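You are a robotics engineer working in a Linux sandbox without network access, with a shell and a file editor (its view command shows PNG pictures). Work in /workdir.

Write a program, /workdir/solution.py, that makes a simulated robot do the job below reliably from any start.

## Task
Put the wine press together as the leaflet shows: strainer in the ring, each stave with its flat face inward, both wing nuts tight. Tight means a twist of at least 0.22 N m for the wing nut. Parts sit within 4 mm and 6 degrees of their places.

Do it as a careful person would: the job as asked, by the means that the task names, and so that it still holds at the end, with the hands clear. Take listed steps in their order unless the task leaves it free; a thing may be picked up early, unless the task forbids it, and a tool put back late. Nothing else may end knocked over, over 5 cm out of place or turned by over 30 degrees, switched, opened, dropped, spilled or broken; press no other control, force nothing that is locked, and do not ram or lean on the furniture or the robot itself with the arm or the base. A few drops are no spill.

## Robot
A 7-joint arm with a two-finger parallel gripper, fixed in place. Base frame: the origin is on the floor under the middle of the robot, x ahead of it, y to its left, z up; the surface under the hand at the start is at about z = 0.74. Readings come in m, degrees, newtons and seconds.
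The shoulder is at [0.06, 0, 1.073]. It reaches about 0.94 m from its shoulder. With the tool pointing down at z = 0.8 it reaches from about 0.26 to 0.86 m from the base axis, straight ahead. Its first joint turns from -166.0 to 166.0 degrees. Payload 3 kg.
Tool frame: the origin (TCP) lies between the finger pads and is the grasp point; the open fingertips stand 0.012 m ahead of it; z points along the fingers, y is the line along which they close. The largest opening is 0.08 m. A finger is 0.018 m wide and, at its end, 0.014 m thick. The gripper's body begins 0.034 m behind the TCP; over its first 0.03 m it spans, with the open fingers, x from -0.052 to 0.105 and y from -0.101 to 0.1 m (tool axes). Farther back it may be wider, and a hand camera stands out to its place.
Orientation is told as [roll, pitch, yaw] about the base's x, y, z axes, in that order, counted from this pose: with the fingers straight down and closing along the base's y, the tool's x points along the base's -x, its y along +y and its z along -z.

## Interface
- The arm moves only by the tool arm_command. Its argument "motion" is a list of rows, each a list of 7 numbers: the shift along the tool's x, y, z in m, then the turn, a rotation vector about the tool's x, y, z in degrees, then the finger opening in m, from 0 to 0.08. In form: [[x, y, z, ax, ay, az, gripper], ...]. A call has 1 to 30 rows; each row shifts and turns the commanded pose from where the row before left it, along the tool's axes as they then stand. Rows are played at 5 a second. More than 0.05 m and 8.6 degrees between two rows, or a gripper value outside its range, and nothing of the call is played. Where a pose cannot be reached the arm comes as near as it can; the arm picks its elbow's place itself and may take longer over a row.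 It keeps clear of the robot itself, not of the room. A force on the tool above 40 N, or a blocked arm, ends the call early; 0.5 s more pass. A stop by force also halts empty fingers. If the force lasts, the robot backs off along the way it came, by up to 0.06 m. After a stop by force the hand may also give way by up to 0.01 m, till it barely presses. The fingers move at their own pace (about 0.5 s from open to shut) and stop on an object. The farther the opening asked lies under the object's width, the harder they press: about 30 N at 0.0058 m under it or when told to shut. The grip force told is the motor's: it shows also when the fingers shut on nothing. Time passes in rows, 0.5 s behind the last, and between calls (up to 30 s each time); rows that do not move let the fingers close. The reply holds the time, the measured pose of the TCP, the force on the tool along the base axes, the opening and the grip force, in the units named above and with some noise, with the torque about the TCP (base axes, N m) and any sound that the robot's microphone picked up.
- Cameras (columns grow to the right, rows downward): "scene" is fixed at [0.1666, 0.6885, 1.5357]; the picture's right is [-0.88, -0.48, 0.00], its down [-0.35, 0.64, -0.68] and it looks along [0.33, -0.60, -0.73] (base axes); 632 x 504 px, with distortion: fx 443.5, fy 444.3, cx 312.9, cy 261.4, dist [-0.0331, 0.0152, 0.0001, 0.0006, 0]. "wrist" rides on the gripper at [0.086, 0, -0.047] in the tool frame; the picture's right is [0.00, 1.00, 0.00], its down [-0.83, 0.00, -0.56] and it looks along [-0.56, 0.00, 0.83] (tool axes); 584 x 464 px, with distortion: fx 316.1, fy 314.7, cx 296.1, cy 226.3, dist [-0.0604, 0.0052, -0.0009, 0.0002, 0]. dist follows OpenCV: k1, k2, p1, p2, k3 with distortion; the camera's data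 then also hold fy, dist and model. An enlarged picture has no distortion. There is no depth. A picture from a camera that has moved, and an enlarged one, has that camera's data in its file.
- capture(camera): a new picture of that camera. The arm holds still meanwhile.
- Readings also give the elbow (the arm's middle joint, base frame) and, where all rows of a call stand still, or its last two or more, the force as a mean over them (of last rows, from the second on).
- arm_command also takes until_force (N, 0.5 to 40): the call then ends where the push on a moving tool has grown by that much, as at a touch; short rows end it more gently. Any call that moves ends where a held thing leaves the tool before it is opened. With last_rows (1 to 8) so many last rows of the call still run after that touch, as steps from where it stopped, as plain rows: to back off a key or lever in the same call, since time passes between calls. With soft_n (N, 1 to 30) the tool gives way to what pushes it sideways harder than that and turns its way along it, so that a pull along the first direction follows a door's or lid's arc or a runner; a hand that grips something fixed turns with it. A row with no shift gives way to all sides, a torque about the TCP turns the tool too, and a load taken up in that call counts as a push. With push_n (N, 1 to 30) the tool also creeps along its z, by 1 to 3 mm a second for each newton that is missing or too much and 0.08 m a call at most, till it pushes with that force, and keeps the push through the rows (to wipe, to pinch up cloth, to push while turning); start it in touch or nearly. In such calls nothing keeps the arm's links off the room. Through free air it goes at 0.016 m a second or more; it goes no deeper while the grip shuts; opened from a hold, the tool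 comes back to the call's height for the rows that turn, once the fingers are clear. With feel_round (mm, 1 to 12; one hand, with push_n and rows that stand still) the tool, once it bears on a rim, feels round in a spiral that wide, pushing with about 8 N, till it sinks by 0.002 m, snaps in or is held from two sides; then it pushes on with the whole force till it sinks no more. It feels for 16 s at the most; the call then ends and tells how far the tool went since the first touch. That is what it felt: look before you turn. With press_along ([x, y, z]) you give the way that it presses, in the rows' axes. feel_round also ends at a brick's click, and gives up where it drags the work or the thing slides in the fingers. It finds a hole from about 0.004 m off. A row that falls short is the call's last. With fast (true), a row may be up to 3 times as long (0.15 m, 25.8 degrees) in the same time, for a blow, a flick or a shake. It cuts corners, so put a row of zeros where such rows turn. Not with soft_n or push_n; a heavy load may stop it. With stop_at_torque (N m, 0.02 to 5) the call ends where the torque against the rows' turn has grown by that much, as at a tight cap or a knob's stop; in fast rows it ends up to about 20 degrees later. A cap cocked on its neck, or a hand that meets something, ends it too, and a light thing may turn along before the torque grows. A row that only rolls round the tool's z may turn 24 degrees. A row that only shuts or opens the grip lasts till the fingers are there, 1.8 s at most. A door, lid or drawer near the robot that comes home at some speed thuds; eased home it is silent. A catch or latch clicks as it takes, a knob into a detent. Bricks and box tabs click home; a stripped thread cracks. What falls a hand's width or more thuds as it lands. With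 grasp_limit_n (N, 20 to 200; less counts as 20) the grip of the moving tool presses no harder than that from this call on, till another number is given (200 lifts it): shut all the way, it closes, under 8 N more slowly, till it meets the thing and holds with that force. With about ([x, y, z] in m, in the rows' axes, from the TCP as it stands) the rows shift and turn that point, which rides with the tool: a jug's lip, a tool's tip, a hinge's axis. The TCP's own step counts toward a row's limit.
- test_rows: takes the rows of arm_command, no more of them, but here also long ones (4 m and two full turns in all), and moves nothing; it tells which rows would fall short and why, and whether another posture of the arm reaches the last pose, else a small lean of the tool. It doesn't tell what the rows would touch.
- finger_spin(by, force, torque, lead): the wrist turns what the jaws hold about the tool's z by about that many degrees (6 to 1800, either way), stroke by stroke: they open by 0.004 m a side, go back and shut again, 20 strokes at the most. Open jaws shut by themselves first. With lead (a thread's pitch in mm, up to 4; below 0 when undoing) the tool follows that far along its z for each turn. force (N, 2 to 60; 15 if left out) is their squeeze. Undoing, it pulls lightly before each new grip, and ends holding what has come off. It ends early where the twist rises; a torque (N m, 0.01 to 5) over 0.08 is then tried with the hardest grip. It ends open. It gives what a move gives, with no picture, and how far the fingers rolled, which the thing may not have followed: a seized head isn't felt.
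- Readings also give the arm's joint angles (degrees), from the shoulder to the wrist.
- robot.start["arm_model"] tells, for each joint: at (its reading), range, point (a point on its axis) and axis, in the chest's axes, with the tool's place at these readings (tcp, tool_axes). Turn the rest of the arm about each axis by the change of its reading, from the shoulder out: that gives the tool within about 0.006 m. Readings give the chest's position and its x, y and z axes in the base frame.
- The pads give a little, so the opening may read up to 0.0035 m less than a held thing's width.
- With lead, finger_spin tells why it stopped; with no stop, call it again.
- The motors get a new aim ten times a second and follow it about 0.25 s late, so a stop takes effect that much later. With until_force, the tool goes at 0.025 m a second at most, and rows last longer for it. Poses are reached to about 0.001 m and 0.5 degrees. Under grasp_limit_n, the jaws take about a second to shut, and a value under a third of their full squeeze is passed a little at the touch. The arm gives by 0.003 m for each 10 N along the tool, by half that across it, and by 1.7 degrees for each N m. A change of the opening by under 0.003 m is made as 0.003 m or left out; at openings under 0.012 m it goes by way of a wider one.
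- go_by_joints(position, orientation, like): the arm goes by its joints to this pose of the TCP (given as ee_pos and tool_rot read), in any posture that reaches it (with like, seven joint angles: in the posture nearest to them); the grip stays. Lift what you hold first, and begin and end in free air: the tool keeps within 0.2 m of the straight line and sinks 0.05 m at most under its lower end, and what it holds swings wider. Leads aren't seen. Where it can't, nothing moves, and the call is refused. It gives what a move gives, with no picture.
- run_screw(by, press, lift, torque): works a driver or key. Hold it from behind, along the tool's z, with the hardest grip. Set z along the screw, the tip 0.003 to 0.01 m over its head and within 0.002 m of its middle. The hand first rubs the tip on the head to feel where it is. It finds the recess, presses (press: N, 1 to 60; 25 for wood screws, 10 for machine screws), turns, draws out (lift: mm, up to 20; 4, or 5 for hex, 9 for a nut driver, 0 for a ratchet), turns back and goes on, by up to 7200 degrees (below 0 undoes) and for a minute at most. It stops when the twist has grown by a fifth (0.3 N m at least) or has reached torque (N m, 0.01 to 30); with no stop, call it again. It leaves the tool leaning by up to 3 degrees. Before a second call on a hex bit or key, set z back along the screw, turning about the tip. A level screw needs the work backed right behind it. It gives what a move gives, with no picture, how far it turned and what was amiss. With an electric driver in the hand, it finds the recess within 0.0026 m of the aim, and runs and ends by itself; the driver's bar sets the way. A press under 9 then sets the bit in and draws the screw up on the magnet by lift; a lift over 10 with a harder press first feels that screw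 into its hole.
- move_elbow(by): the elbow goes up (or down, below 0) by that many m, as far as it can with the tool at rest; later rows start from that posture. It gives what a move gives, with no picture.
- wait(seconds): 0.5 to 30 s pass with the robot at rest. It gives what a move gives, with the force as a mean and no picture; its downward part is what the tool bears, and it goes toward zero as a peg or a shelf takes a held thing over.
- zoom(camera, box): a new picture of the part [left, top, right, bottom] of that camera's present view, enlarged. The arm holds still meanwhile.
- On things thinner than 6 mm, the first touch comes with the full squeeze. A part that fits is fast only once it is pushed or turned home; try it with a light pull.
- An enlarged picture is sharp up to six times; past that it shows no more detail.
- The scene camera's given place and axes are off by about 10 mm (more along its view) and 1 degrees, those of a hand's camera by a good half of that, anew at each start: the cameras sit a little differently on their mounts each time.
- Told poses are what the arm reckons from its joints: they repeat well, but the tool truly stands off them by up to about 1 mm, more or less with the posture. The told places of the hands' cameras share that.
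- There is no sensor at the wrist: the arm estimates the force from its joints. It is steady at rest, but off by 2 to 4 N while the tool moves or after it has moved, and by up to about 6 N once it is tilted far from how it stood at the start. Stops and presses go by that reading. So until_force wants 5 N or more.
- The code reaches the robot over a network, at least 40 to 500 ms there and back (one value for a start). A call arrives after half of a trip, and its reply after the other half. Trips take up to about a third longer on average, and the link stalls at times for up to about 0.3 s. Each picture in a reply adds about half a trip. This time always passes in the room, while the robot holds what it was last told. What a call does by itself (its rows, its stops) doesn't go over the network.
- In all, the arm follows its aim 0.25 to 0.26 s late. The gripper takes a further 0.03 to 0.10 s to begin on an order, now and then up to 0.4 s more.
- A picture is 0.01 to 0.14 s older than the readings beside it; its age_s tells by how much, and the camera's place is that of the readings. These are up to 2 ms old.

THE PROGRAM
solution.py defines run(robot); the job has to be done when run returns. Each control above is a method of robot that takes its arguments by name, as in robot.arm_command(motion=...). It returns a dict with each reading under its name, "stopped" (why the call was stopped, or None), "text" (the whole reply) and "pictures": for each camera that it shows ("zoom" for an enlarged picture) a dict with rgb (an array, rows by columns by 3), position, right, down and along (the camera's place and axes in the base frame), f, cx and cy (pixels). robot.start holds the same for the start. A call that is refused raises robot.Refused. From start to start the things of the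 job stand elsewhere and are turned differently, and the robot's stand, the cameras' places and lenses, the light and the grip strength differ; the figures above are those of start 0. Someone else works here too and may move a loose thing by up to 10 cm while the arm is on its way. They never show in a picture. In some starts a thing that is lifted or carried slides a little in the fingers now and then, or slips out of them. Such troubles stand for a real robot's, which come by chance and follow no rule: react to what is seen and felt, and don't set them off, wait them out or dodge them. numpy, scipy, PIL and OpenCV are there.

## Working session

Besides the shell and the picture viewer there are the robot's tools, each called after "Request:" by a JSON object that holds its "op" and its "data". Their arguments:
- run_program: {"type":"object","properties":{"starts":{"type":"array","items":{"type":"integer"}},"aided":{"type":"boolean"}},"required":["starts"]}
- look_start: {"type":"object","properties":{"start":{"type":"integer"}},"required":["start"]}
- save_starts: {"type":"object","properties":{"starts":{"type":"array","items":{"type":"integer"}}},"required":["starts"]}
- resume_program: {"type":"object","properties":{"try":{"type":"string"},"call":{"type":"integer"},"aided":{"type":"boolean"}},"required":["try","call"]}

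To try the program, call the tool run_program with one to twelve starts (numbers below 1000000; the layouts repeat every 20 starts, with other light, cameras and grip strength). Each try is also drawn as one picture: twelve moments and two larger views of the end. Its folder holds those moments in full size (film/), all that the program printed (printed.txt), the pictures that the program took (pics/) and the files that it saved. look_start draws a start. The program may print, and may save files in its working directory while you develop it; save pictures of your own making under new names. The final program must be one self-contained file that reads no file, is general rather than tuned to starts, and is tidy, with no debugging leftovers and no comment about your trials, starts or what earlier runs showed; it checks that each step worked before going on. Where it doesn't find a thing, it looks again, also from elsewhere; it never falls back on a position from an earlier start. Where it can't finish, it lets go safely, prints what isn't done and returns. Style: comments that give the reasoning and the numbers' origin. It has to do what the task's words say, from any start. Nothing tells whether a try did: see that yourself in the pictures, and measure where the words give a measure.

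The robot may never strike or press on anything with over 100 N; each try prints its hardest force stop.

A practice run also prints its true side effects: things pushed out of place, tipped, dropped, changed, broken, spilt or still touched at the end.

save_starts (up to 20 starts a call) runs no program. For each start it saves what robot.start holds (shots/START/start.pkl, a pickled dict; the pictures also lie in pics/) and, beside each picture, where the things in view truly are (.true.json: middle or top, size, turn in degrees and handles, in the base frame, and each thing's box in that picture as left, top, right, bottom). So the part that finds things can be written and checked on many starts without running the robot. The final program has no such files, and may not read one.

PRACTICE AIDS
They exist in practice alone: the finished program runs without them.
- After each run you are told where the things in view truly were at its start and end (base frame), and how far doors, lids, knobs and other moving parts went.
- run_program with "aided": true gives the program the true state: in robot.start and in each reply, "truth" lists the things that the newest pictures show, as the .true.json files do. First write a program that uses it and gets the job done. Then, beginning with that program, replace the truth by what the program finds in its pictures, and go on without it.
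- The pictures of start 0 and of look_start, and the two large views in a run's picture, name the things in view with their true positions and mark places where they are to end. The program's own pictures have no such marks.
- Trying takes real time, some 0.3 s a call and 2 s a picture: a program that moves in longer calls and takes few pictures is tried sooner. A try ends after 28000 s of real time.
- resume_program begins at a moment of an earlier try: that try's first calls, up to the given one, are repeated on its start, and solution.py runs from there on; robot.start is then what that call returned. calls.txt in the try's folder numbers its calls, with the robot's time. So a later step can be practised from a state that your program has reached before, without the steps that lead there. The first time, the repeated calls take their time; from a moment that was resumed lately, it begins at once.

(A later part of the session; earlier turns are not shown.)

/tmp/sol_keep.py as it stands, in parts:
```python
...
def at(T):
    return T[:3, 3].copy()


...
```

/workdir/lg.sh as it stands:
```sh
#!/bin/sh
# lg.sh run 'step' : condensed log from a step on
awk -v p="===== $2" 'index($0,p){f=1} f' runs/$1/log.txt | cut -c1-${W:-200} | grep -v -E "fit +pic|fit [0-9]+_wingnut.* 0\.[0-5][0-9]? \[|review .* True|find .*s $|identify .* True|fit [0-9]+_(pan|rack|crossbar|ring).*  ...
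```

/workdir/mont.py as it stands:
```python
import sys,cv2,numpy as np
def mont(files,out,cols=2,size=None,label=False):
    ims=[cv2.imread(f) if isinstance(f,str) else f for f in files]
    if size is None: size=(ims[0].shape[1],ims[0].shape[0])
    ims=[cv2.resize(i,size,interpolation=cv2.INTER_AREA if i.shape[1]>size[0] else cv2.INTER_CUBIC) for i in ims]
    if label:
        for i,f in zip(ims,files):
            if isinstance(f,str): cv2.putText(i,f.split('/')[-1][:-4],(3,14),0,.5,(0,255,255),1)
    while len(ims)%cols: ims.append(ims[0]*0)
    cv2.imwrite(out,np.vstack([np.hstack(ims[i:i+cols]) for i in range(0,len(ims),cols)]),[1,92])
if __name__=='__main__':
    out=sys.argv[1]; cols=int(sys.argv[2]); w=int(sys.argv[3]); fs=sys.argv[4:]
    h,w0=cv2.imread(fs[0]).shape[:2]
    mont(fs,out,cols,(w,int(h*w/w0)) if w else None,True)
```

```bash
cd /workdir; W=210 ./lg.sh 035_start8 "stave 11 0" | awk '$1<1030' | grep -v -E "fit [0-9]+_stave.* 0\.[0-4][0-9]? \[" | head -90
```

```text
 872.7 ===== stave 11 0
 872.7   choose 9.1s cost 4 open 0.034 [[0.7, 37.32, -11.37, 14.84], [0.45, -68.76, 46.6, 18.11]]
 885.9   fit 272_stave pic 179  0.88 [ 8.9 -0.2 -0.1][-0.1 -0.3 -0.1] [[0.737  0.2863 0.7574] yaw -120.9 lean 31.0]
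 885.9   choose 1.7s cost 0 open 0.034 [[0.7, 38.43, 0.7, -0.75], [0.45, -69.06, 28.02, 10.72]]
 891.5   choose 0.2s cost 0 open 0.034 [[0.67, -57.31, -4.21, -2.7]]
 896.6   choose 0.2s cost 0 open 0.034 [[0.72, 37.54, -12.19, 15.86]]
 902.6   choose 0.2s cost 0 open 0.034 [[0.76, 132.23, 3.7, 3.36]]
 908.5   fit 275_stave pic 182  0.68 [-0.1 -0.1 -0.4][-0.  -0.1  0. ] [[0.737  0.2862 0.757 ] yaw -120.8 lean 30.9]
 908.5   fit 276_stave pic 182  0.68 [-0. -0. -0.][-0. -0.  0.] [[0.737  0.2862 0.757 ] yaw -120.8 lean 30.9]
 908.5   choose 2.9s cost 0 open 0.034 [[0.7, 38.47, 0.64, -0.62], [0.45, -69.06, 28.02, 10.72]]
 916.1   choose 0.4s cost 0 open 0.034 [[0.67, -57.23, -4.2, -2.71]]
 921.2   choose 0.2s cost 0 open 0.034 [[0.72, 37.63, -12.21, 15.84]]
 927.3   choose 0.2s cost 0 open 0.034 [[0.76, 132.33, 3.7, 3.37]]
 933.4   fit 279_stave pic 187  0.72 [-0.  -0.1  0.2][-0.  -0.1 -0.6] [[0.737  0.2861 0.7572] yaw -121.5 lean 30.8]
 933.4   fit 280_stave pic 187  0.74 [0. 0. 0.][-0.  0. -0.] [[0.737  0.2861 0.7572] yaw -121.5 lean 30.8]
 933.4   choose 2.8s cost 0 open 0.034 [[0.7, 37.96, 0.84, -0.36], [0.45, -69.06, 28.02, 10.72]]
 941.1   choose 0.3s cost 0 open 0.034 [[0.67, -57.17, -4.2, -2.71]]
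 946.3   choose 0.2s cost 0 open 0.034 [[0.72, 37.68, -12.22, 15.83]]
 952.2   choose 0.4s cost 0 open 0.034 [[0.76, 132.37, 3.69, 3.37]]
 958.2   fit 283_stave pic 192  0.7 [-0.1 -0.   0.5][-0.  0.  0.] [[0.7369 0.286  0.7576] yaw -121.5 lean 30.8]
 958.2   fit 284_stave pic 192  0.7 [ 0.  0. -0.][ 0.  0. -0.] [[0.7369 0.286  0.7576] yaw -121.6 lean 30.8]
 958.2 !! take the stave is not where it seems to be
 958.2 !! set_down the stave is not where it seems to be
 961.3 recover  1s 
 961.3 ===== stave 11 1
 961.3   choose 4.5s cost 38 open 0.032 [[0.69, 39.42, 0.49, -0.25], [0.48, 28.22, 0.03, 0.04]]
 967.4   fit 286_stave pic 196  0.65 [-0.3 -2.7  0.5][-0.3 -1.2 -0.2] [[0.7092 0.239  0.7465] yaw -120.5 lean 0.9]
 971.9   fit 287_stave pic 197  0.58 [-0.4 -1.3  0.3][ 0.1 -0.1 -0. ] [[0.7088 0.2377 0.7468] yaw -120.5 lean 1.0]
 975.9   feel False left [ 0.5  0.1 -0.2] | p [0.7099 0.2386 0.855 ] pol [40. -0.  1.] F [1.8, 1.1, 1.8] T [-0.39, 0.36, 0.04] w 0.0335 
 978.0   grip 0.0 33.0 | p [0.71   0.2384 0.8546] pol [39. -0.  1.] F [1.9, 1.1, 1.4] T [-0.33, 0.32, 0.02] w 0.0234 
 979.4 take stave 16s 
 979.4   choose 0.4s cost 6 open 0.029 [[0.48, 27.93, -0.03, 0.07]]
 985.0   fit 288_stave pic 198 HELD 0.58 [-0.3 -1.  -3.7][-0.1  1.2 -0. ] [[0.359  0.3802 0.949 ] yaw -99.7 lean 1.2]
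 985.0   fit 289_stave pic 198 HELD 0.77 [ -2.9 -10.1  -1.3][0.7 2.3 0. ] [[0.3563 0.3702 0.9515] yaw 80.4 lean 2.5]
 985.0   fit 290_stave pic 198 HELD 0.91 [ 0.4  3.9 -0.9][-0.2  6.5  0. ] [[0.3597 0.3851 0.9519] yaw -99.7 lean 6.4]
 985.0 bring  10s 
 993.2   feel False left [-0.5 -1.1 -0.6] | p [0.3605 0.3908 0.9216] pol [27. -3.  6.] F [0.5, 0.5, 1.2] T [-0.16, 0.1, 0.15] w 0.0234 
 994.2   fit 294_stave pic 201 HELD 0.95 [-0.5 -0.1  0.2][-0.  0. -0.] [[0.3588 0.3831 0.8138] yaw -100.2 lean 0.2]
 997.1   feel False left [ 0.1 -0.9  0.4] | p [0.3601 0.3903 0.9087] pol [28. -3.  6.] F [1.4, 0.1, 2.1] T [-0.05, 0.27, 0.05] w 0.0234 
 998.2   fit 296_stave pic 203 HELD 0.9 [ 0.4  0.2 -0.1][ 0.   0.2 -0. ] [[0.3588 0.3822 0.8004] yaw -99.8 lean 0.2]
 998.2 set_in  29s 
1000.8   grip 0.03 0.1 | p [0.3601 0.3901 0.9087] pol [27. -3.  6.] F [1.3, -0.3, 2.1] T [-0.14, 0.29, 0.05] w 0.0304 
1002.1 let_go  3s 
1004.2   fit 297_stave pic 204  0.96 [ 0.5  1.4 -0.4][-0.   2.7 -0.2] [[0.3589 0.3828 0.789 ] yaw -100.3 lean 2.7]
1004.2   fit 298_stave pic 204  0.68 [ 0.4  0.2 -0.9][ 0.   1.7 -0.6] [[0.3587 0.3815 0.7946] yaw -100.6 lean 1.7]
1004.2 inspect stave 2s (array([ 0.0001, -0.001 , -0.0005]), np.float64(2.718868836925116))
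1004.2 ===== stave 12 0
1004.2   choose 2.2s cost 0 open 0.034 [[0.7, 37.96, 0.88, -0.36], [0.45, -69.06, 28.02, 10.72]]
1010.4   choose 0.2s cost 0 open 0.034 [[0.67, -57.09, -4.2, -2.72]]
1015.6   choose 0.2s cost 0 open 0.034 [[0.72, 37.72, -12.24, 15.82]]
1021.5   choose 0.2s cost 0 open 0.034 [[0.76, 132.39, 3.69, 3.37]]
1027.5 identify stave 11s False
1027.5 identify stave 11s False
1027.5   choose 0.6s cost 15 open 0.034 [[0.66, -0.01, 0.0, 4.0]]
```

```bash
cd /workdir; ls runs/035_start8/pics | grep -E "^(19[0-9]|20[0-9]|21[0-9]|22[0-9])_" | grep png | tr '\n' ' '; cd runs/035_start8/pics; python3 /workdir/mont.py /workdir/v/a.jpg 4 480 $(ls 19[4-9]_*.png 20[0-9]_*.png 21[0-9]_*.png | head -24)
```

```text
191_zoom.png 197_zoom.png 202_wrist.png 203_zoom.png 208_zoom.png 222_zoom.png 227_zoom.png ls: cannot access '21[0-9]_*.png': No such file or directory
```

View /workdir/v/a.jpg

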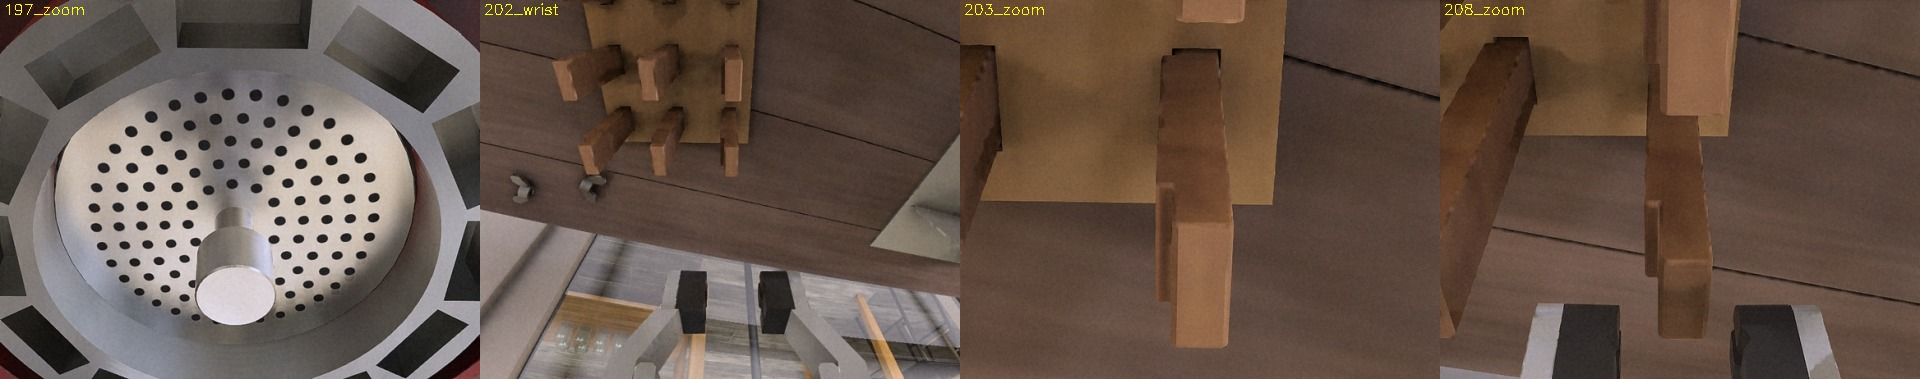

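```bash
cd /workdir; cat > at.sh <<'E'
#!/bin/sh
# at.sh run t0 t1 : pictures between two robot times
python3 - "$@" <<'P'
import sys,re,glob
run,t0,t1=sys.argv[1],float(sys.argv[2]),float(sys.argv[3])
for l in open(f'/workdir/runs/{run}/calls.txt'):
    m=re.match(r'\s*(\d+)\D+([\d.]+)',l)
    if m and t0<=float(m[2])<=t1:
        for f in glob.glob(f'/workdir/runs/{run}/pics/{int(m[1]):03d}_*.png'): print(f)
P
E
chmod +x at.sh; head -5 runs/035_start8/calls.txt; ./at.sh 035_start8 960 1135 | wc -l;  python3 mont.py v/a.jpg 5 390 $(./at.sh 035_start8 955 1135 | head -30)
```

```text
1 1.1 s test_rows
2 4.3 s arm_command
3 6.1 s arm_command
4 6.2 s capture
5 6.5 s test_rows
26
```

View /workdir/v/a.jpg

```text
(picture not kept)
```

```bash
cd /workdir; python3 mont.py v/a.jpg 3 584 runs/035_start7/018_ring.jpg runs/035_start7/024_ring.jpg runs/035_start7/030_ring.jpg; for r in 035_start7 035_start0; do echo $r; grep -n "out of reach" -B9 -A5 runs/$r/log.txt | grep -v "fit " | cut -c1-220 | head -50; done
```

```text
035_start7
1371-1443.5 see_nut wing nut 4s 0.0004147565412768728
1372-1443.5   choose 1.9s cost 6 open 0.054 [[0.58, -31.16, -26.36, 18.15]]
1373-1451.4   feel False left [-0.3 -0.1 -0.1] | p [0.3167 0.5084 0.9448] pol [-30. -27.  18.] F [-0.4, 2.4, 2.3] T [0.11, 0.04, -0.09] w 0.0535 
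1374-1453.2   grip 0.054 0.0 | p [0.3166 0.5085 0.9449] pol [-30. -27.  18.] F [-0.5, 2.2, 2.4] T [0.14, 0.04, -0.08] w 0.0535 
1375-1460.6   grip 0.0 20.8 | p [0.313  0.515  0.9464] pol [-30. -27.  17.] F [-3.0, 17.6, -0.4] T [0.0, 0.1, 0.26] w 0.0139 
1376-1463.4   STOP 1 {'grasp_limit_n': 200} | p [0.3113 0.5177 0.9453] pol [-29. -27.  17.] F [-1.3, -0.4, -0.1] T [0.18, 0.02, 0.13] w 0.0536 
1377-1464.3   grip 0.054 0.0 | p [0.3113 0.5177 0.9454] pol [-29. -27.  17.] F [-1.2, -0.1, -0.1] T [0.17, 0.02, 0.12] w 0.0536 
1378-1466.5   STOP 3 {} | p [0.3137 0.5127 0.9744] pol [-31. -27.  18.] F [-1.1, -0.4, -2.1] T [-0.03, -0.17, 0.05] w 0.0536 
1379:1466.5 !! tighten the arm did not get to its aim (out of reach)
1380-1468.6 recover  1s 
1381-1468.6 ===== wing nut 2 1
1382-1468.6   choose 0.1s cost 0 open 0.080 [[0.58, -29.43, 7.37, 13.06]]
--
1415-1489.7 see_nut wing nut 4s -0.0003547344032482913
1416-1489.7   choose 2.3s cost 6 open 0.054 [[0.58, 144.14, -26.31, 18.21]]
1417-1498.7   feel False left [ 0.7 -0.1  0.4] | p [0.3147 0.5096 0.9435] pol [145. -27.  18.] F [-0.1, 0.7, 1.7] T [0.12, 0.12, 0.19] w 0.0536 
1418-1500.5   grip 0.054 0.1 | p [0.3147 0.5095 0.9434] pol [145. -27.  18.] F [-0.2, 0.7, 1.7] T [0.12, 0.12, 0.2] w 0.0536 
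1419-1508.0   grip 0.0 20.6 | p [0.3115 0.5162 0.9453] pol [146. -26.  17.] F [-3.1, 18.2, 0.0] T [0.01, 0.14, 0.41] w 0.015 
1420-1510.8   STOP 1 {'grasp_limit_n': 200} | p [0.3103 0.5183 0.9452] pol [146. -26.  18.] F [0.5, 0.7, -0.7] T [0.07, 0.1, 0.14] w 0.0536 
1421-1511.7   grip 0.054 0.3 | p [0.3102 0.5184 0.9452] pol [146. -26.  18.] F [0.3, 0.8, -0.7] T [0.07, 0.1, 0.14] w 0.0536 
1422-1514.0   STOP 3 {} | p [0.3116 0.5148 0.9726] pol [143. -26.  18.] F [-0.8, 1.1, -0.3] T [0.03, -0.02, 0.15] w 0.0536 
1423:1514.0 !! tighten the arm did not get to its aim (out of reach)
1424-1516.1 recover  1s 
1425-1516.1 ===== wing nut 2 2
1426-1516.1   choose 0.1s cost 0 open 0.080 [[0.56, 149.41, -7.63, -12.91]]
035_start0
1315-1702.1 see_nut wing nut 6s 8.013117266858494e-05
1316-1702.1   choose 2.4s cost 8 open 0.054 [[0.35, -40.45, 38.76, -9.88]]
1317-1714.4   feel False left [-0.3  0.7 -0.1] | p [ 0.4021 -0.0773  0.9448] pol [-43.  38. -12.] F [0.0, 2.2, 2.4] T [-0.33, 0.07, 0.07] w 0.0538 
1318-1716.4   grip 0.054 0.1 | p [ 0.4021 -0.0773  0.9449] pol [-43.  38. -12.] F [0.1, 2.2, 2.4] T [-0.34, 0.08, 0.07] w 0.0538 
1319-1724.4   grip 0.0 16.4 | p [ 0.3961 -0.0791  0.9467] pol [-43.  38. -11.] F [-21.7, -4.2, 9.4] T [-0.36, 0.36, -0.01] w 0.023 
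1320-1728.7   STOP 1 {'grasp_limit_n': 200} | p [ 0.3917 -0.0805  0.9449] pol [-42.  38. -10.] F [-0.5, 1.4, 2.1] T [-0.22, 0.08, 0.0] w 0.0544 
1321-1729.8   grip 0.054 0.2 | p [ 0.3917 -0.0805  0.9449] pol [-42.  38. -10.] F [-0.5, 1.4, 2.2] T [-0.23, 0.09, 0.0] w 0.0544 
1322-1732.5   STOP 4 {} | p [ 0.402  -0.0899  0.975 ] pol [-42.  39. -11.] F [0.4, 2.2, 1.0] T [-0.2, 0.14, 0.02] w 0.0544 
1323:1732.5 !! tighten the arm did not get to its aim (out of reach)
1324-1734.9 recover  1s 
1325-1734.9 ===== wing nut 2 2
1326-1734.9   choose 0.2s cost 0 open 0.080 [[0.35, -88.0, 14.99, 0.52]]
```

View /workdir/v/a.jpg

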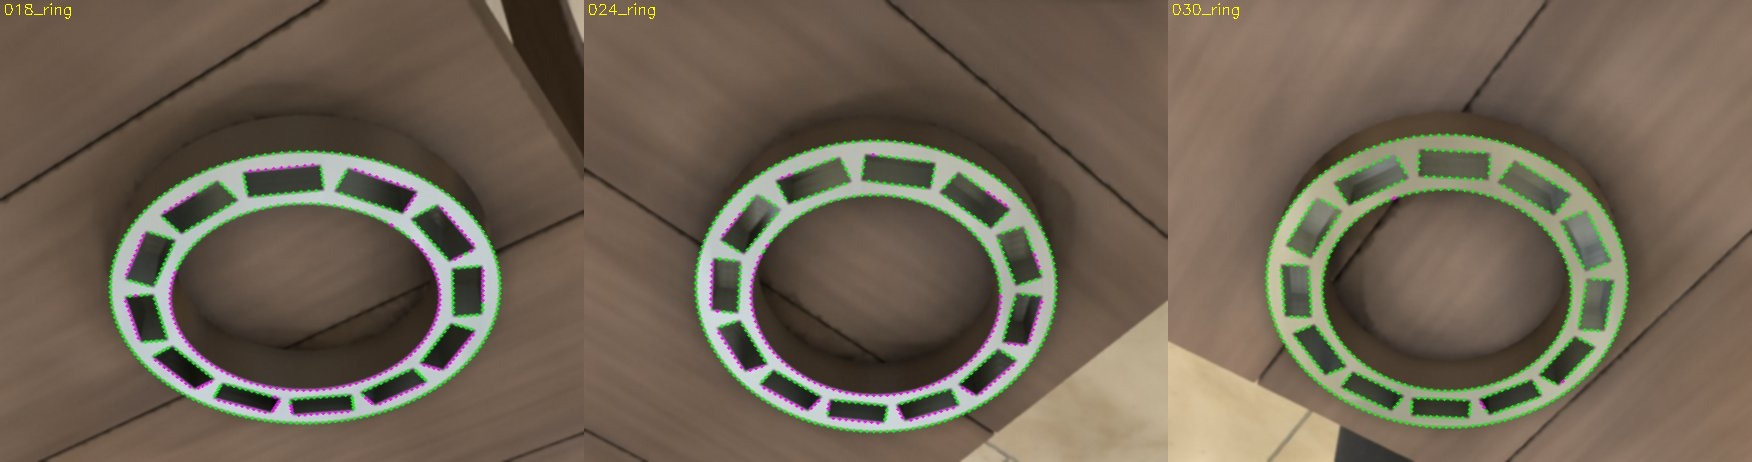

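```bash
cd /workdir; for r in 035_start5 035_start0 035_start6 035_start7 034_start2 034_start3 034_start4 034_start14; do echo $r; grep -E "===== wing|see_nut|crank|tighten|grip 0.0 .*" runs/$r/log.txt | awk '/===== wing/{f=1} f' | sed -E 's/np.float64//; s/\| p \[[^]]*\]//' | cut -c1-130; done
```

```text
035_start5
1074.1 ===== wing nut 1 0
1111.3   grip 0.0 21.4  pol [-75.  29.   8.] F [-0.1, -0.7, 0.6] T [0.09, 0.1, 0.04] w 0.0125 
1116.3 ===== wing nut 1 1
1143.5 ===== wing nut 1 2
1172.6   grip 0.0 21.6  pol [-97.  39.  -5.] F [1.2, 0.3, 2.1] T [-0.15, -0.06, 0.31] w 0.0442 
1238.1   grip 0.0 22.0  pol [-58.  -9.  -5.] F [0.3, -0.5, 0.2] T [-0.01, 0.12, 0.17] w 0.0452 
1274.5 see_nut wing nut 5s 0.0065245855195756874
1324.2 crank wing nut 71s (True, (-145.8238290009045))
1332.2 see_nut wing nut 7s 0.0022743092222478056
1360.1 crank wing nut 40s (False, (-451.5033186534695))
1367.9 see_nut wing nut 7s 0.00027763081706866366
1382.1   grip 0.0 22.5  pol [ 35. -16.  -1.] F [-0.4, 1.6, 0.0] T [0.29, 0.15, 0.48] w 0.02 
1388.6 tighten wing nut 20s 0.345
1393.1 see_nut wing nut 5s -0.00027980346381262233
1410.9   grip 0.0 22.3  pol [198.  -6.  -4.] F [2.5, 3.3, 1.0] T [0.25, 0.0, 0.65] w 0.0247 
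1417.8 tighten wing nut 23s 0.585
1417.8 ===== wing nut 2 0
1465.8   grip 0.0 22.1  pol [80. 20. -4.] F [0.8, -1.1, 3.0] T [0.12, 0.3, 0.05] w 0.0452 
1502.6 see_nut wing nut 4s 0.005002683435021527
1540.6 crank wing nut 76s (True, (-865.2702791882339))
1544.1 see_nut wing nut 5s 0.003036837928156344
1567.4 crank wing nut 41s (False, (-455.2081318741575))
1572.1 see_nut wing nut 5s 0.0012666602502099389
1585.3   grip 0.0 20.1  pol [33. -5.  6.] F [-1.6, -1.6, 0.6] T [0.02, -0.19, 0.5] w 0.0182 
1591.5 tighten wing nut 22s 0.29500000000000004
1594.6 see_nut wing nut 4s -0.00018126742643620464
1609.5   grip 0.0 21.8  pol [17. 13.  9.] F [-3.8, -5.4, 1.7] T [-0.17, -0.2, 0.69] w 0.0283 
1616.6 tighten wing nut 24s 0.525
035_start0
1269.8 ===== wing nut 1 0
1301.1   grip 0.0 30.3  pol [-63. -20. -10.] F [0.6, 1.4, 1.9] T [-0.06, 0.04, -0.08] w 0.0442 
1361.0   grip 0.0 29.8  pol [-45.  14.  14.] F [-0.2, 1.9, 2.5] T [-0.32, -0.02, -0.12] w 0.0451 
1399.5 see_nut wing nut 4s 0.006906207020610289
1435.7 crank wing nut 63s (True, (-298.8899519423591))
1439.9 see_nut wing nut 4s 0.0014233019825167226
1462.9 crank wing nut 33s (False, (-246.15573241813362))
1466.2 see_nut wing nut 4s -0.0004603698229461717
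1480.9   grip 0.0 16.0  pol [49. -4.  6.] F [0.4, 1.0, 1.4] T [-0.04, -0.09, 0.42] w 0.0227 
1487.5 tighten wing nut 20s 0.5700000000000001
1487.5 ===== wing nut 2 0
1521.2   grip 0.0 30.2  pol [100.  20.   3.] F [0.3, 1.7, 1.4] T [-0.14, -0.02, -0.1] w 0.0451 
1525.0 ===== wing nut 2 1
1550.7   grip 0.0 30.2  pol [99. 20.  3.] F [0.4, 1.0, 1.5] T [-0.11, -0.04, -0.09] w 0.0451 
1594.6 see_nut wing nut 5s 0.005178777695162062
1631.3 crank wing nut 73s (True, (-958.8969965723201))
1634.8 see_nut wing nut 4s 0.0021883851648486496
1657.9 crank wing nut 42s (False, (-181.0468514389189))
1663.6 see_nut wing nut 5s 1.9904902128220492e-05
1689.7   grip 0.0 15.9  pol [135.  30.  -9.] F [-17.2, -1.1, 6.5] T [-0.37, 0.48, -0.02] w 0.0326 
1696.4 tighten wing nut 63s 0.115
1702.1 see_nut wing nut 6s 8.013117266858494e-05
1724.4   grip 0.0 16.4  pol [-43.  38. -11.] F [-21.7, -4.2, 9.4] T [-0.36, 0.36, -0.01] w 0.023 
1732.5 !! tighten the arm did not get to its aim (out of reach)
1734.9 ===== wing nut 2 2
1740.3 see_nut wing nut 5s -0.00043787524443750225
1755.0 crank wing nut 11s (False, (162.05197611476584))
1758.7 see_nut wing nut 4s -0.0006685341537173706
1779.7   grip 0.0 16.1  pol [-49.  38. -11.] F [-19.7, 0.8, 4.5] T [-0.45, 0.46, 0.01] w 0.0342 
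1786.5 tighten wing nut 35s -0.08499999999999999
1792.0 see_nut wing nut 5s -0.0005346604470346517
1806.7 crank wing nut 11s (False, (157.27766480563966))
1810.4 see_nut wing nut 4s -0.0006397313495980494
1834.1   grip 0.0 16.0  pol [125.  39.  10.] F [-8.9, 2.3, 2.1] T [-0.3, 0.43, 0.3] w 0.0272 
1841.0 tighten wing nut 36s 0.36
1848.0 see_nut wing nut 6s -0.0007095879999832189
1867.7   grip 0.0 15.3  pol [-74.  23.   6.] F [-1.0, 3.5, 2.7] T [-0.16, 0.15, 0.49] w 0.0278 
1873.7 tighten wing nut 22s 0.635
035_start6
1044.3 ===== wing nut 1 0
1075.2   grip 0.0 30.3  pol [ 34. -22.  33.] F [1.5, -0.3, 1.1] T [0.14, 0.26, 0.05] w 0.0442 
1131.5   grip 0.0 30.8  pol [99. 20.  3.] F [-1.1, 0.0, -0.5] T [0.06, -0.06, 0.13] w 0.0452 
1164.4 see_nut wing nut 5s 0.0070133344615717075
1200.9 crank wing nut 68s (True, (114.18594013428576))
1205.2 see_nut wing nut 4s 0.0037226918962318667
1234.4 crank wing nut 38s (False, (-1287.9976554079437))
1238.8 see_nut wing nut 5s 0.0009139981299287614
1254.2   grip 0.0 17.3  pol [ 65.  12. -10.] F [-2.5, 0.8, 1.9] T [-0.13, 0.19, 0.71] w 0.023 
1260.5 tighten wing nut 24s 0.48499999999999993
1260.5 ===== wing nut 2 0
1288.2   grip 0.0 31.1  pol [ 60. -26.  15.] F [2.2, 1.2, 0.8] T [-0.05, 0.28, -0.02] w 0.044 
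1341.0   grip 0.0 31.2  pol [100.  20.   3.] F [0.8, 0.0, -0.6] T [0.12, 0.33, 0.34] w 0.0452 
1345.0 ===== wing nut 2 1
1369.6   grip 0.0 31.3  pol [100.  20.   3.] F [0.1, -0.3, -1.1] T [0.21, 0.23, 0.03] w 0.0452 
1405.5 see_nut wing nut 8s 0.006354288096288241
1442.4 crank wing nut 74s (True, (83.781499935116))
1446.8 see_nut wing nut 5s 0.0020637788771270538
1470.0 crank wing nut 42s (False, (-583.3626371348121))
1474.5 see_nut wing nut 6s -0.00021435063814578825
1488.0   grip 0.0 16.9  pol [36. -2.  7.] F [0.2, 0.2, -0.4] T [0.0, 0.13, 0.55] w 0.0218 
1494.4 tighten wing nut 23s 0.455
035_start7
1087.9 ===== wing nut 1 0
1109.5   grip 0.0 21.1  pol [99. 20.  3.] F [-0.9, 0.3, 1.3] T [0.21, -0.24, -0.17] w 0.0455 
1138.7 see_nut wing nut 4s 0.007176474434638425
1172.5 crank wing nut 73s (True, (-0.5492132528320075))
1176.4 see_nut wing nut 5s 0.0019370162442432504
1199.7 crank wing nut 38s (False, (-305.88071832661075))
1203.9 see_nut wing nut 4s 0.0018684563377709962
1216.3   grip 0.0 20.2  pol [132.   7.  -1.] F [-0.1, -4.0, 2.2] T [-0.21, 0.04, 0.19] w 0.0185 
1221.9 tighten wing nut 18s 0.29000000000000004
1225.5 see_nut wing nut 4s 0.001439003964904595
1242.2   grip 0.0 19.7  pol [-70.   7.  -1.] F [0.0, -1.8, 1.7] T [-0.27, -0.11, 0.56] w 0.0238 
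1247.8 tighten wing nut 18s 0.64
1247.8 ===== wing nut 2 0
1277.4   grip 0.0 20.9  pol [88. 22. -0.] F [-0.6, -0.1, 1.4] T [-0.08, -0.03, -0.3] w 0.0442 
1323.1   grip 0.0 21.0  pol [ 74. -19.   6.] F [-0.9, 2.4, 1.9] T [0.21, -0.07, 0.13] w 0.0454 
1358.4 see_nut wing nut 4s 0.0065332365201726805
1391.7 crank wing nut 67s (True, (-675.1461203373844))
1394.5 see_nut wing nut 4s 0.0027318165266404515
1416.2 crank wing nut 36s (False, (-252.6617608502742))
1419.2 see_nut wing nut 4s 0.000750721439658486
1434.3   grip 0.0 21.2  pol [-17.   2.  32.] F [-0.1, 2.3, 1.6] T [0.23, 0.45, 0.37] w 0.0186 
1439.5 tighten wing nut 21s 0.19
1443.5 see_nut wing nut 4s 0.0004147565412768728
1460.6   grip 0.0 20.8  pol [-30. -27.  17.] F [-3.0, 17.6, -0.4] T [0.0, 0.1, 0.26] w 0.0139 
1466.5 !! tighten the arm did not get to its aim (out of reach)
1468.6 ===== wing nut 2 1
1473.1 see_nut wing nut 4s 0.0001911268208116823
1486.7 crank wing nut 12s (False, (74.52458885772107))
1489.7 see_nut wing nut 4s -0.0003547344032482913
1508.0   grip 0.0 20.6  pol [146. -26.  17.] F [-3.1, 18.2, 0.0] T [0.01, 0.14, 0.41] w 0.015 
1514.0 !! tighten the arm did not get to its aim (out of reach)
1516.1 ===== wing nut 2 2
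1520.7 see_nut wing nut 5s 0.00012632368094023239
1534.0 crank wing nut 12s (False, (-286.0088528960264))
1537.6 see_nut wing nut 4s 0.0003040900270385727
1553.8   grip 0.0 20.8  pol [-33. -17. -27.] F [-2.0, 1.1, 0.2] T [0.06, -0.03, 0.25] w 0.0249 
1559.0 tighten wing nut 19s 0.625
034_start2
1326.1 ===== wing nut 1 0
1351.9   grip 0.0 20.8  pol [86. 20. -1.] F [-0.8, 2.0, 2.0] T [-0.21, -0.14, -0.01] w 0.0452 
1358.1 ===== wing nut 1 1
1407.3   grip 0.0 21.0  pol [-82.  21.   3.] F [-2.2, 1.3, 1.7] T [-0.14, -0.25, -0.07] w 0.0452 
1459.4   grip 0.0 16.3  pol [-65.  27.  12.] F [-2.4, -1.0, 0.9] T [0.14, -0.34, -0.12] w 0.0 
1464.4 ===== wing nut 1 2
1489.8   grip 0.0 20.5  pol [-86. -20.  -2.] F [-3.1, 0.3, -0.2] T [-0.07, -0.34, -0.1] w 0.0452 
1533.6 see_nut wing nut 6s 0.006784292786837898
1571.0 crank wing nut 69s (True, (-506.774952488189))
1576.1 see_nut wing nut 5s 0.0023671184431584003
1600.1 crank wing nut 36s (False, (-466.3796951945453))
1604.8 see_nut wing nut 5s 4.425181576150905e-05
1622.2   grip 0.0 19.9  pol [-11.   7.   4.] F [-2.4, 0.6, 2.0] T [-0.28, -0.43, 0.48] w 0.0209 
1629.1 tighten wing nut 21s 0.525
1629.1 ===== wing nut 2 0
1653.6   grip 0.0 21.7  pol [-51.  16.  13.] F [-2.9, 1.0, 1.8] T [-0.19, -0.37, -0.12] w 0.0452 
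1692.2 see_nut wing nut 4s 0.005879109015152095
1730.1 crank wing nut 73s (True, (-1257.259191662147))
1734.6 see_nut wing nut 7s 0.0019850037680489985
1758.3 crank wing nut 42s (False, (-124.21644126860761))
1762.8 see_nut wing nut 5s 0.0002856176332550753
1777.9   grip 0.0 20.7  pol [119.  -4.   6.] F [-1.2, 3.7, 1.2] T [0.15, -0.13, 0.4] w 0.0201 
1784.4 tighten wing nut 22s 0.475
034_start3
1064.5 ===== wing nut 1 0
1089.2   grip 0.0 37.4  pol [124. -17. -12.] F [-0.2, 0.2, 0.5] T [-0.03, -0.07, 0.03] w 0.0451 
1130.4 see_nut wing nut 4s 0.005309163192364408
1166.7 crank wing nut 58s (True, (58.911006447999064))
1169.9 see_nut wing nut 4s 0.0015260166541363196
1192.3 crank wing nut 32s (False, (-250.00247516968977))
1195.5 see_nut wing nut 4s 0.0004131220173558825
1213.7   grip 0.0 17.0  pol [ 17.   9. -22.] F [4.4, -2.0, 1.1] T [0.16, -0.08, 0.42] w 0.0195 
1221.4 tighten wing nut 26s 0.445
1221.4 ===== wing nut 2 0
1245.6   grip 0.0 36.9  pol [-14.   5.  20.] F [-1.9, -0.2, 0.4] T [0.03, -0.37, -0.14] w 0.0451 
1284.2 see_nut wing nut 5s 0.005660839503905835
1321.3 crank wing nut 58s (True, (163.9246768825826))
1325.5 see_nut wing nut 5s 0.0018776410749907768
1348.9 crank wing nut 34s (False, (-143.00358224600393))
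1353.2 see_nut wing nut 4s -0.0003005434195848533
1369.5   grip 0.0 16.4  pol [91.  1.  8.] F [-0.4, -2.1, 1.6] T [0.37, -0.14, 0.45] w 0.0231 
1376.3 tighten wing nut 19s 0.44999999999999996
034_start4
1267.8 ===== wing nut 1 0
1302.4   grip 0.0 23.7  pol [108.  21.   7.] F [0.1, -1.6, -0.2] T [0.1, 0.09, 0.21] w 0.0445 
1364.9   grip 0.0 23.9  pol [131.  15.  13.] F [-0.7, -0.1, -1.7] T [-0.06, 0.15, -0.08] w 0.0452 
1406.4 see_nut wing nut 5s 0.006968288099731934
1445.2 crank wing nut 58s (True, (-112.31396709086408))
1450.7 see_nut wing nut 5s 0.0023990174621415505
1477.6 crank wing nut 37s (False, (-435.96431880163055))
1482.9 see_nut wing nut 5s -0.00011381680270938777
1505.0   grip 0.0 16.6  pol [2. 1. 8.] F [0.9, -0.2, 0.5] T [-0.25, 0.13, 0.58] w 0.0215 
1512.5 tighten wing nut 22s 0.4650000000000001
1512.5 ===== wing nut 2 0
1542.6   grip 0.0 24.2  pol [ 74. -29.   8.] F [0.4, 0.1, -0.7] T [-0.17, 0.28, -0.1] w 0.0452 
1595.3 see_nut wing nut 9s 0.006252434587431077
1636.8 crank wing nut 66s (True, (-1592.9414201352631))
1643.4 see_nut wing nut 6s 0.001603285197019244
1671.2 crank wing nut 32s (False, (-803.5308141272365))
1677.7 see_nut wing nut 6s -0.0003580888284931971
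1697.0   grip 0.0 18.4  pol [145. -20.  12.] F [3.2, 12.7, -3.5] T [-0.07, 0.03, 0.44] w 0.0203 
1705.0 tighten wing nut 23s 0.485
034_start14
1095.3 ===== wing nut 1 0
1117.7   grip 0.0 29.9  pol [80. 20. -4.] F [1.8, 0.9, -0.2] T [-0.16, 0.21, 0.05] w 0.0452 
1149.1 see_nut wing nut 4s 0.006861255123925436
1184.9 crank wing nut 64s (True, (-916.869022605706))
1189.4 see_nut wing nut 5s 0.0017441612626052372
1212.7 crank wing nut 39s (False, (-139.69269862163566))
1217.0 see_nut wing nut 5s 0.0005651050052686291
1236.3   grip 0.0 15.5  pol [-60.   7.   3.] F [0.8, 1.4, -1.1] T [-0.36, 0.19, 0.6] w 0.0204 
1242.9 tighten wing nut 23s 0.525
1242.9 ===== wing nut 2 0
1269.1   grip 0.0 29.9  pol [-82. -21.  -3.] F [1.3, 1.8, 1.0] T [-0.28, 0.15, -0.03] w 0.044 
1323.2   grip 0.0 30.0  pol [-38.  12.  16.] F [1.1, 0.2, -1.4] T [0.0, 0.39, 0.05] w 0.0452 
1356.8 see_nut wing nut 4s 0.007073408984163643
1392.8 crank wing nut 67s (True, (-32.39037947902035))
1396.0 see_nut wing nut 4s 0.002136150597765174
1418.8 crank wing nut 40s (False, (-716.2499530069431))
1422.9 see_nut wing nut 5s 0.000370964668911955
1437.8   grip 0.0 15.9  pol [85. -0.  8.] F [-0.3, -0.5, -1.4] T [0.12, 0.12, 0.5] w 0.022 
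1444.3 tighten wing nut 21s 0.42500000000000004
```

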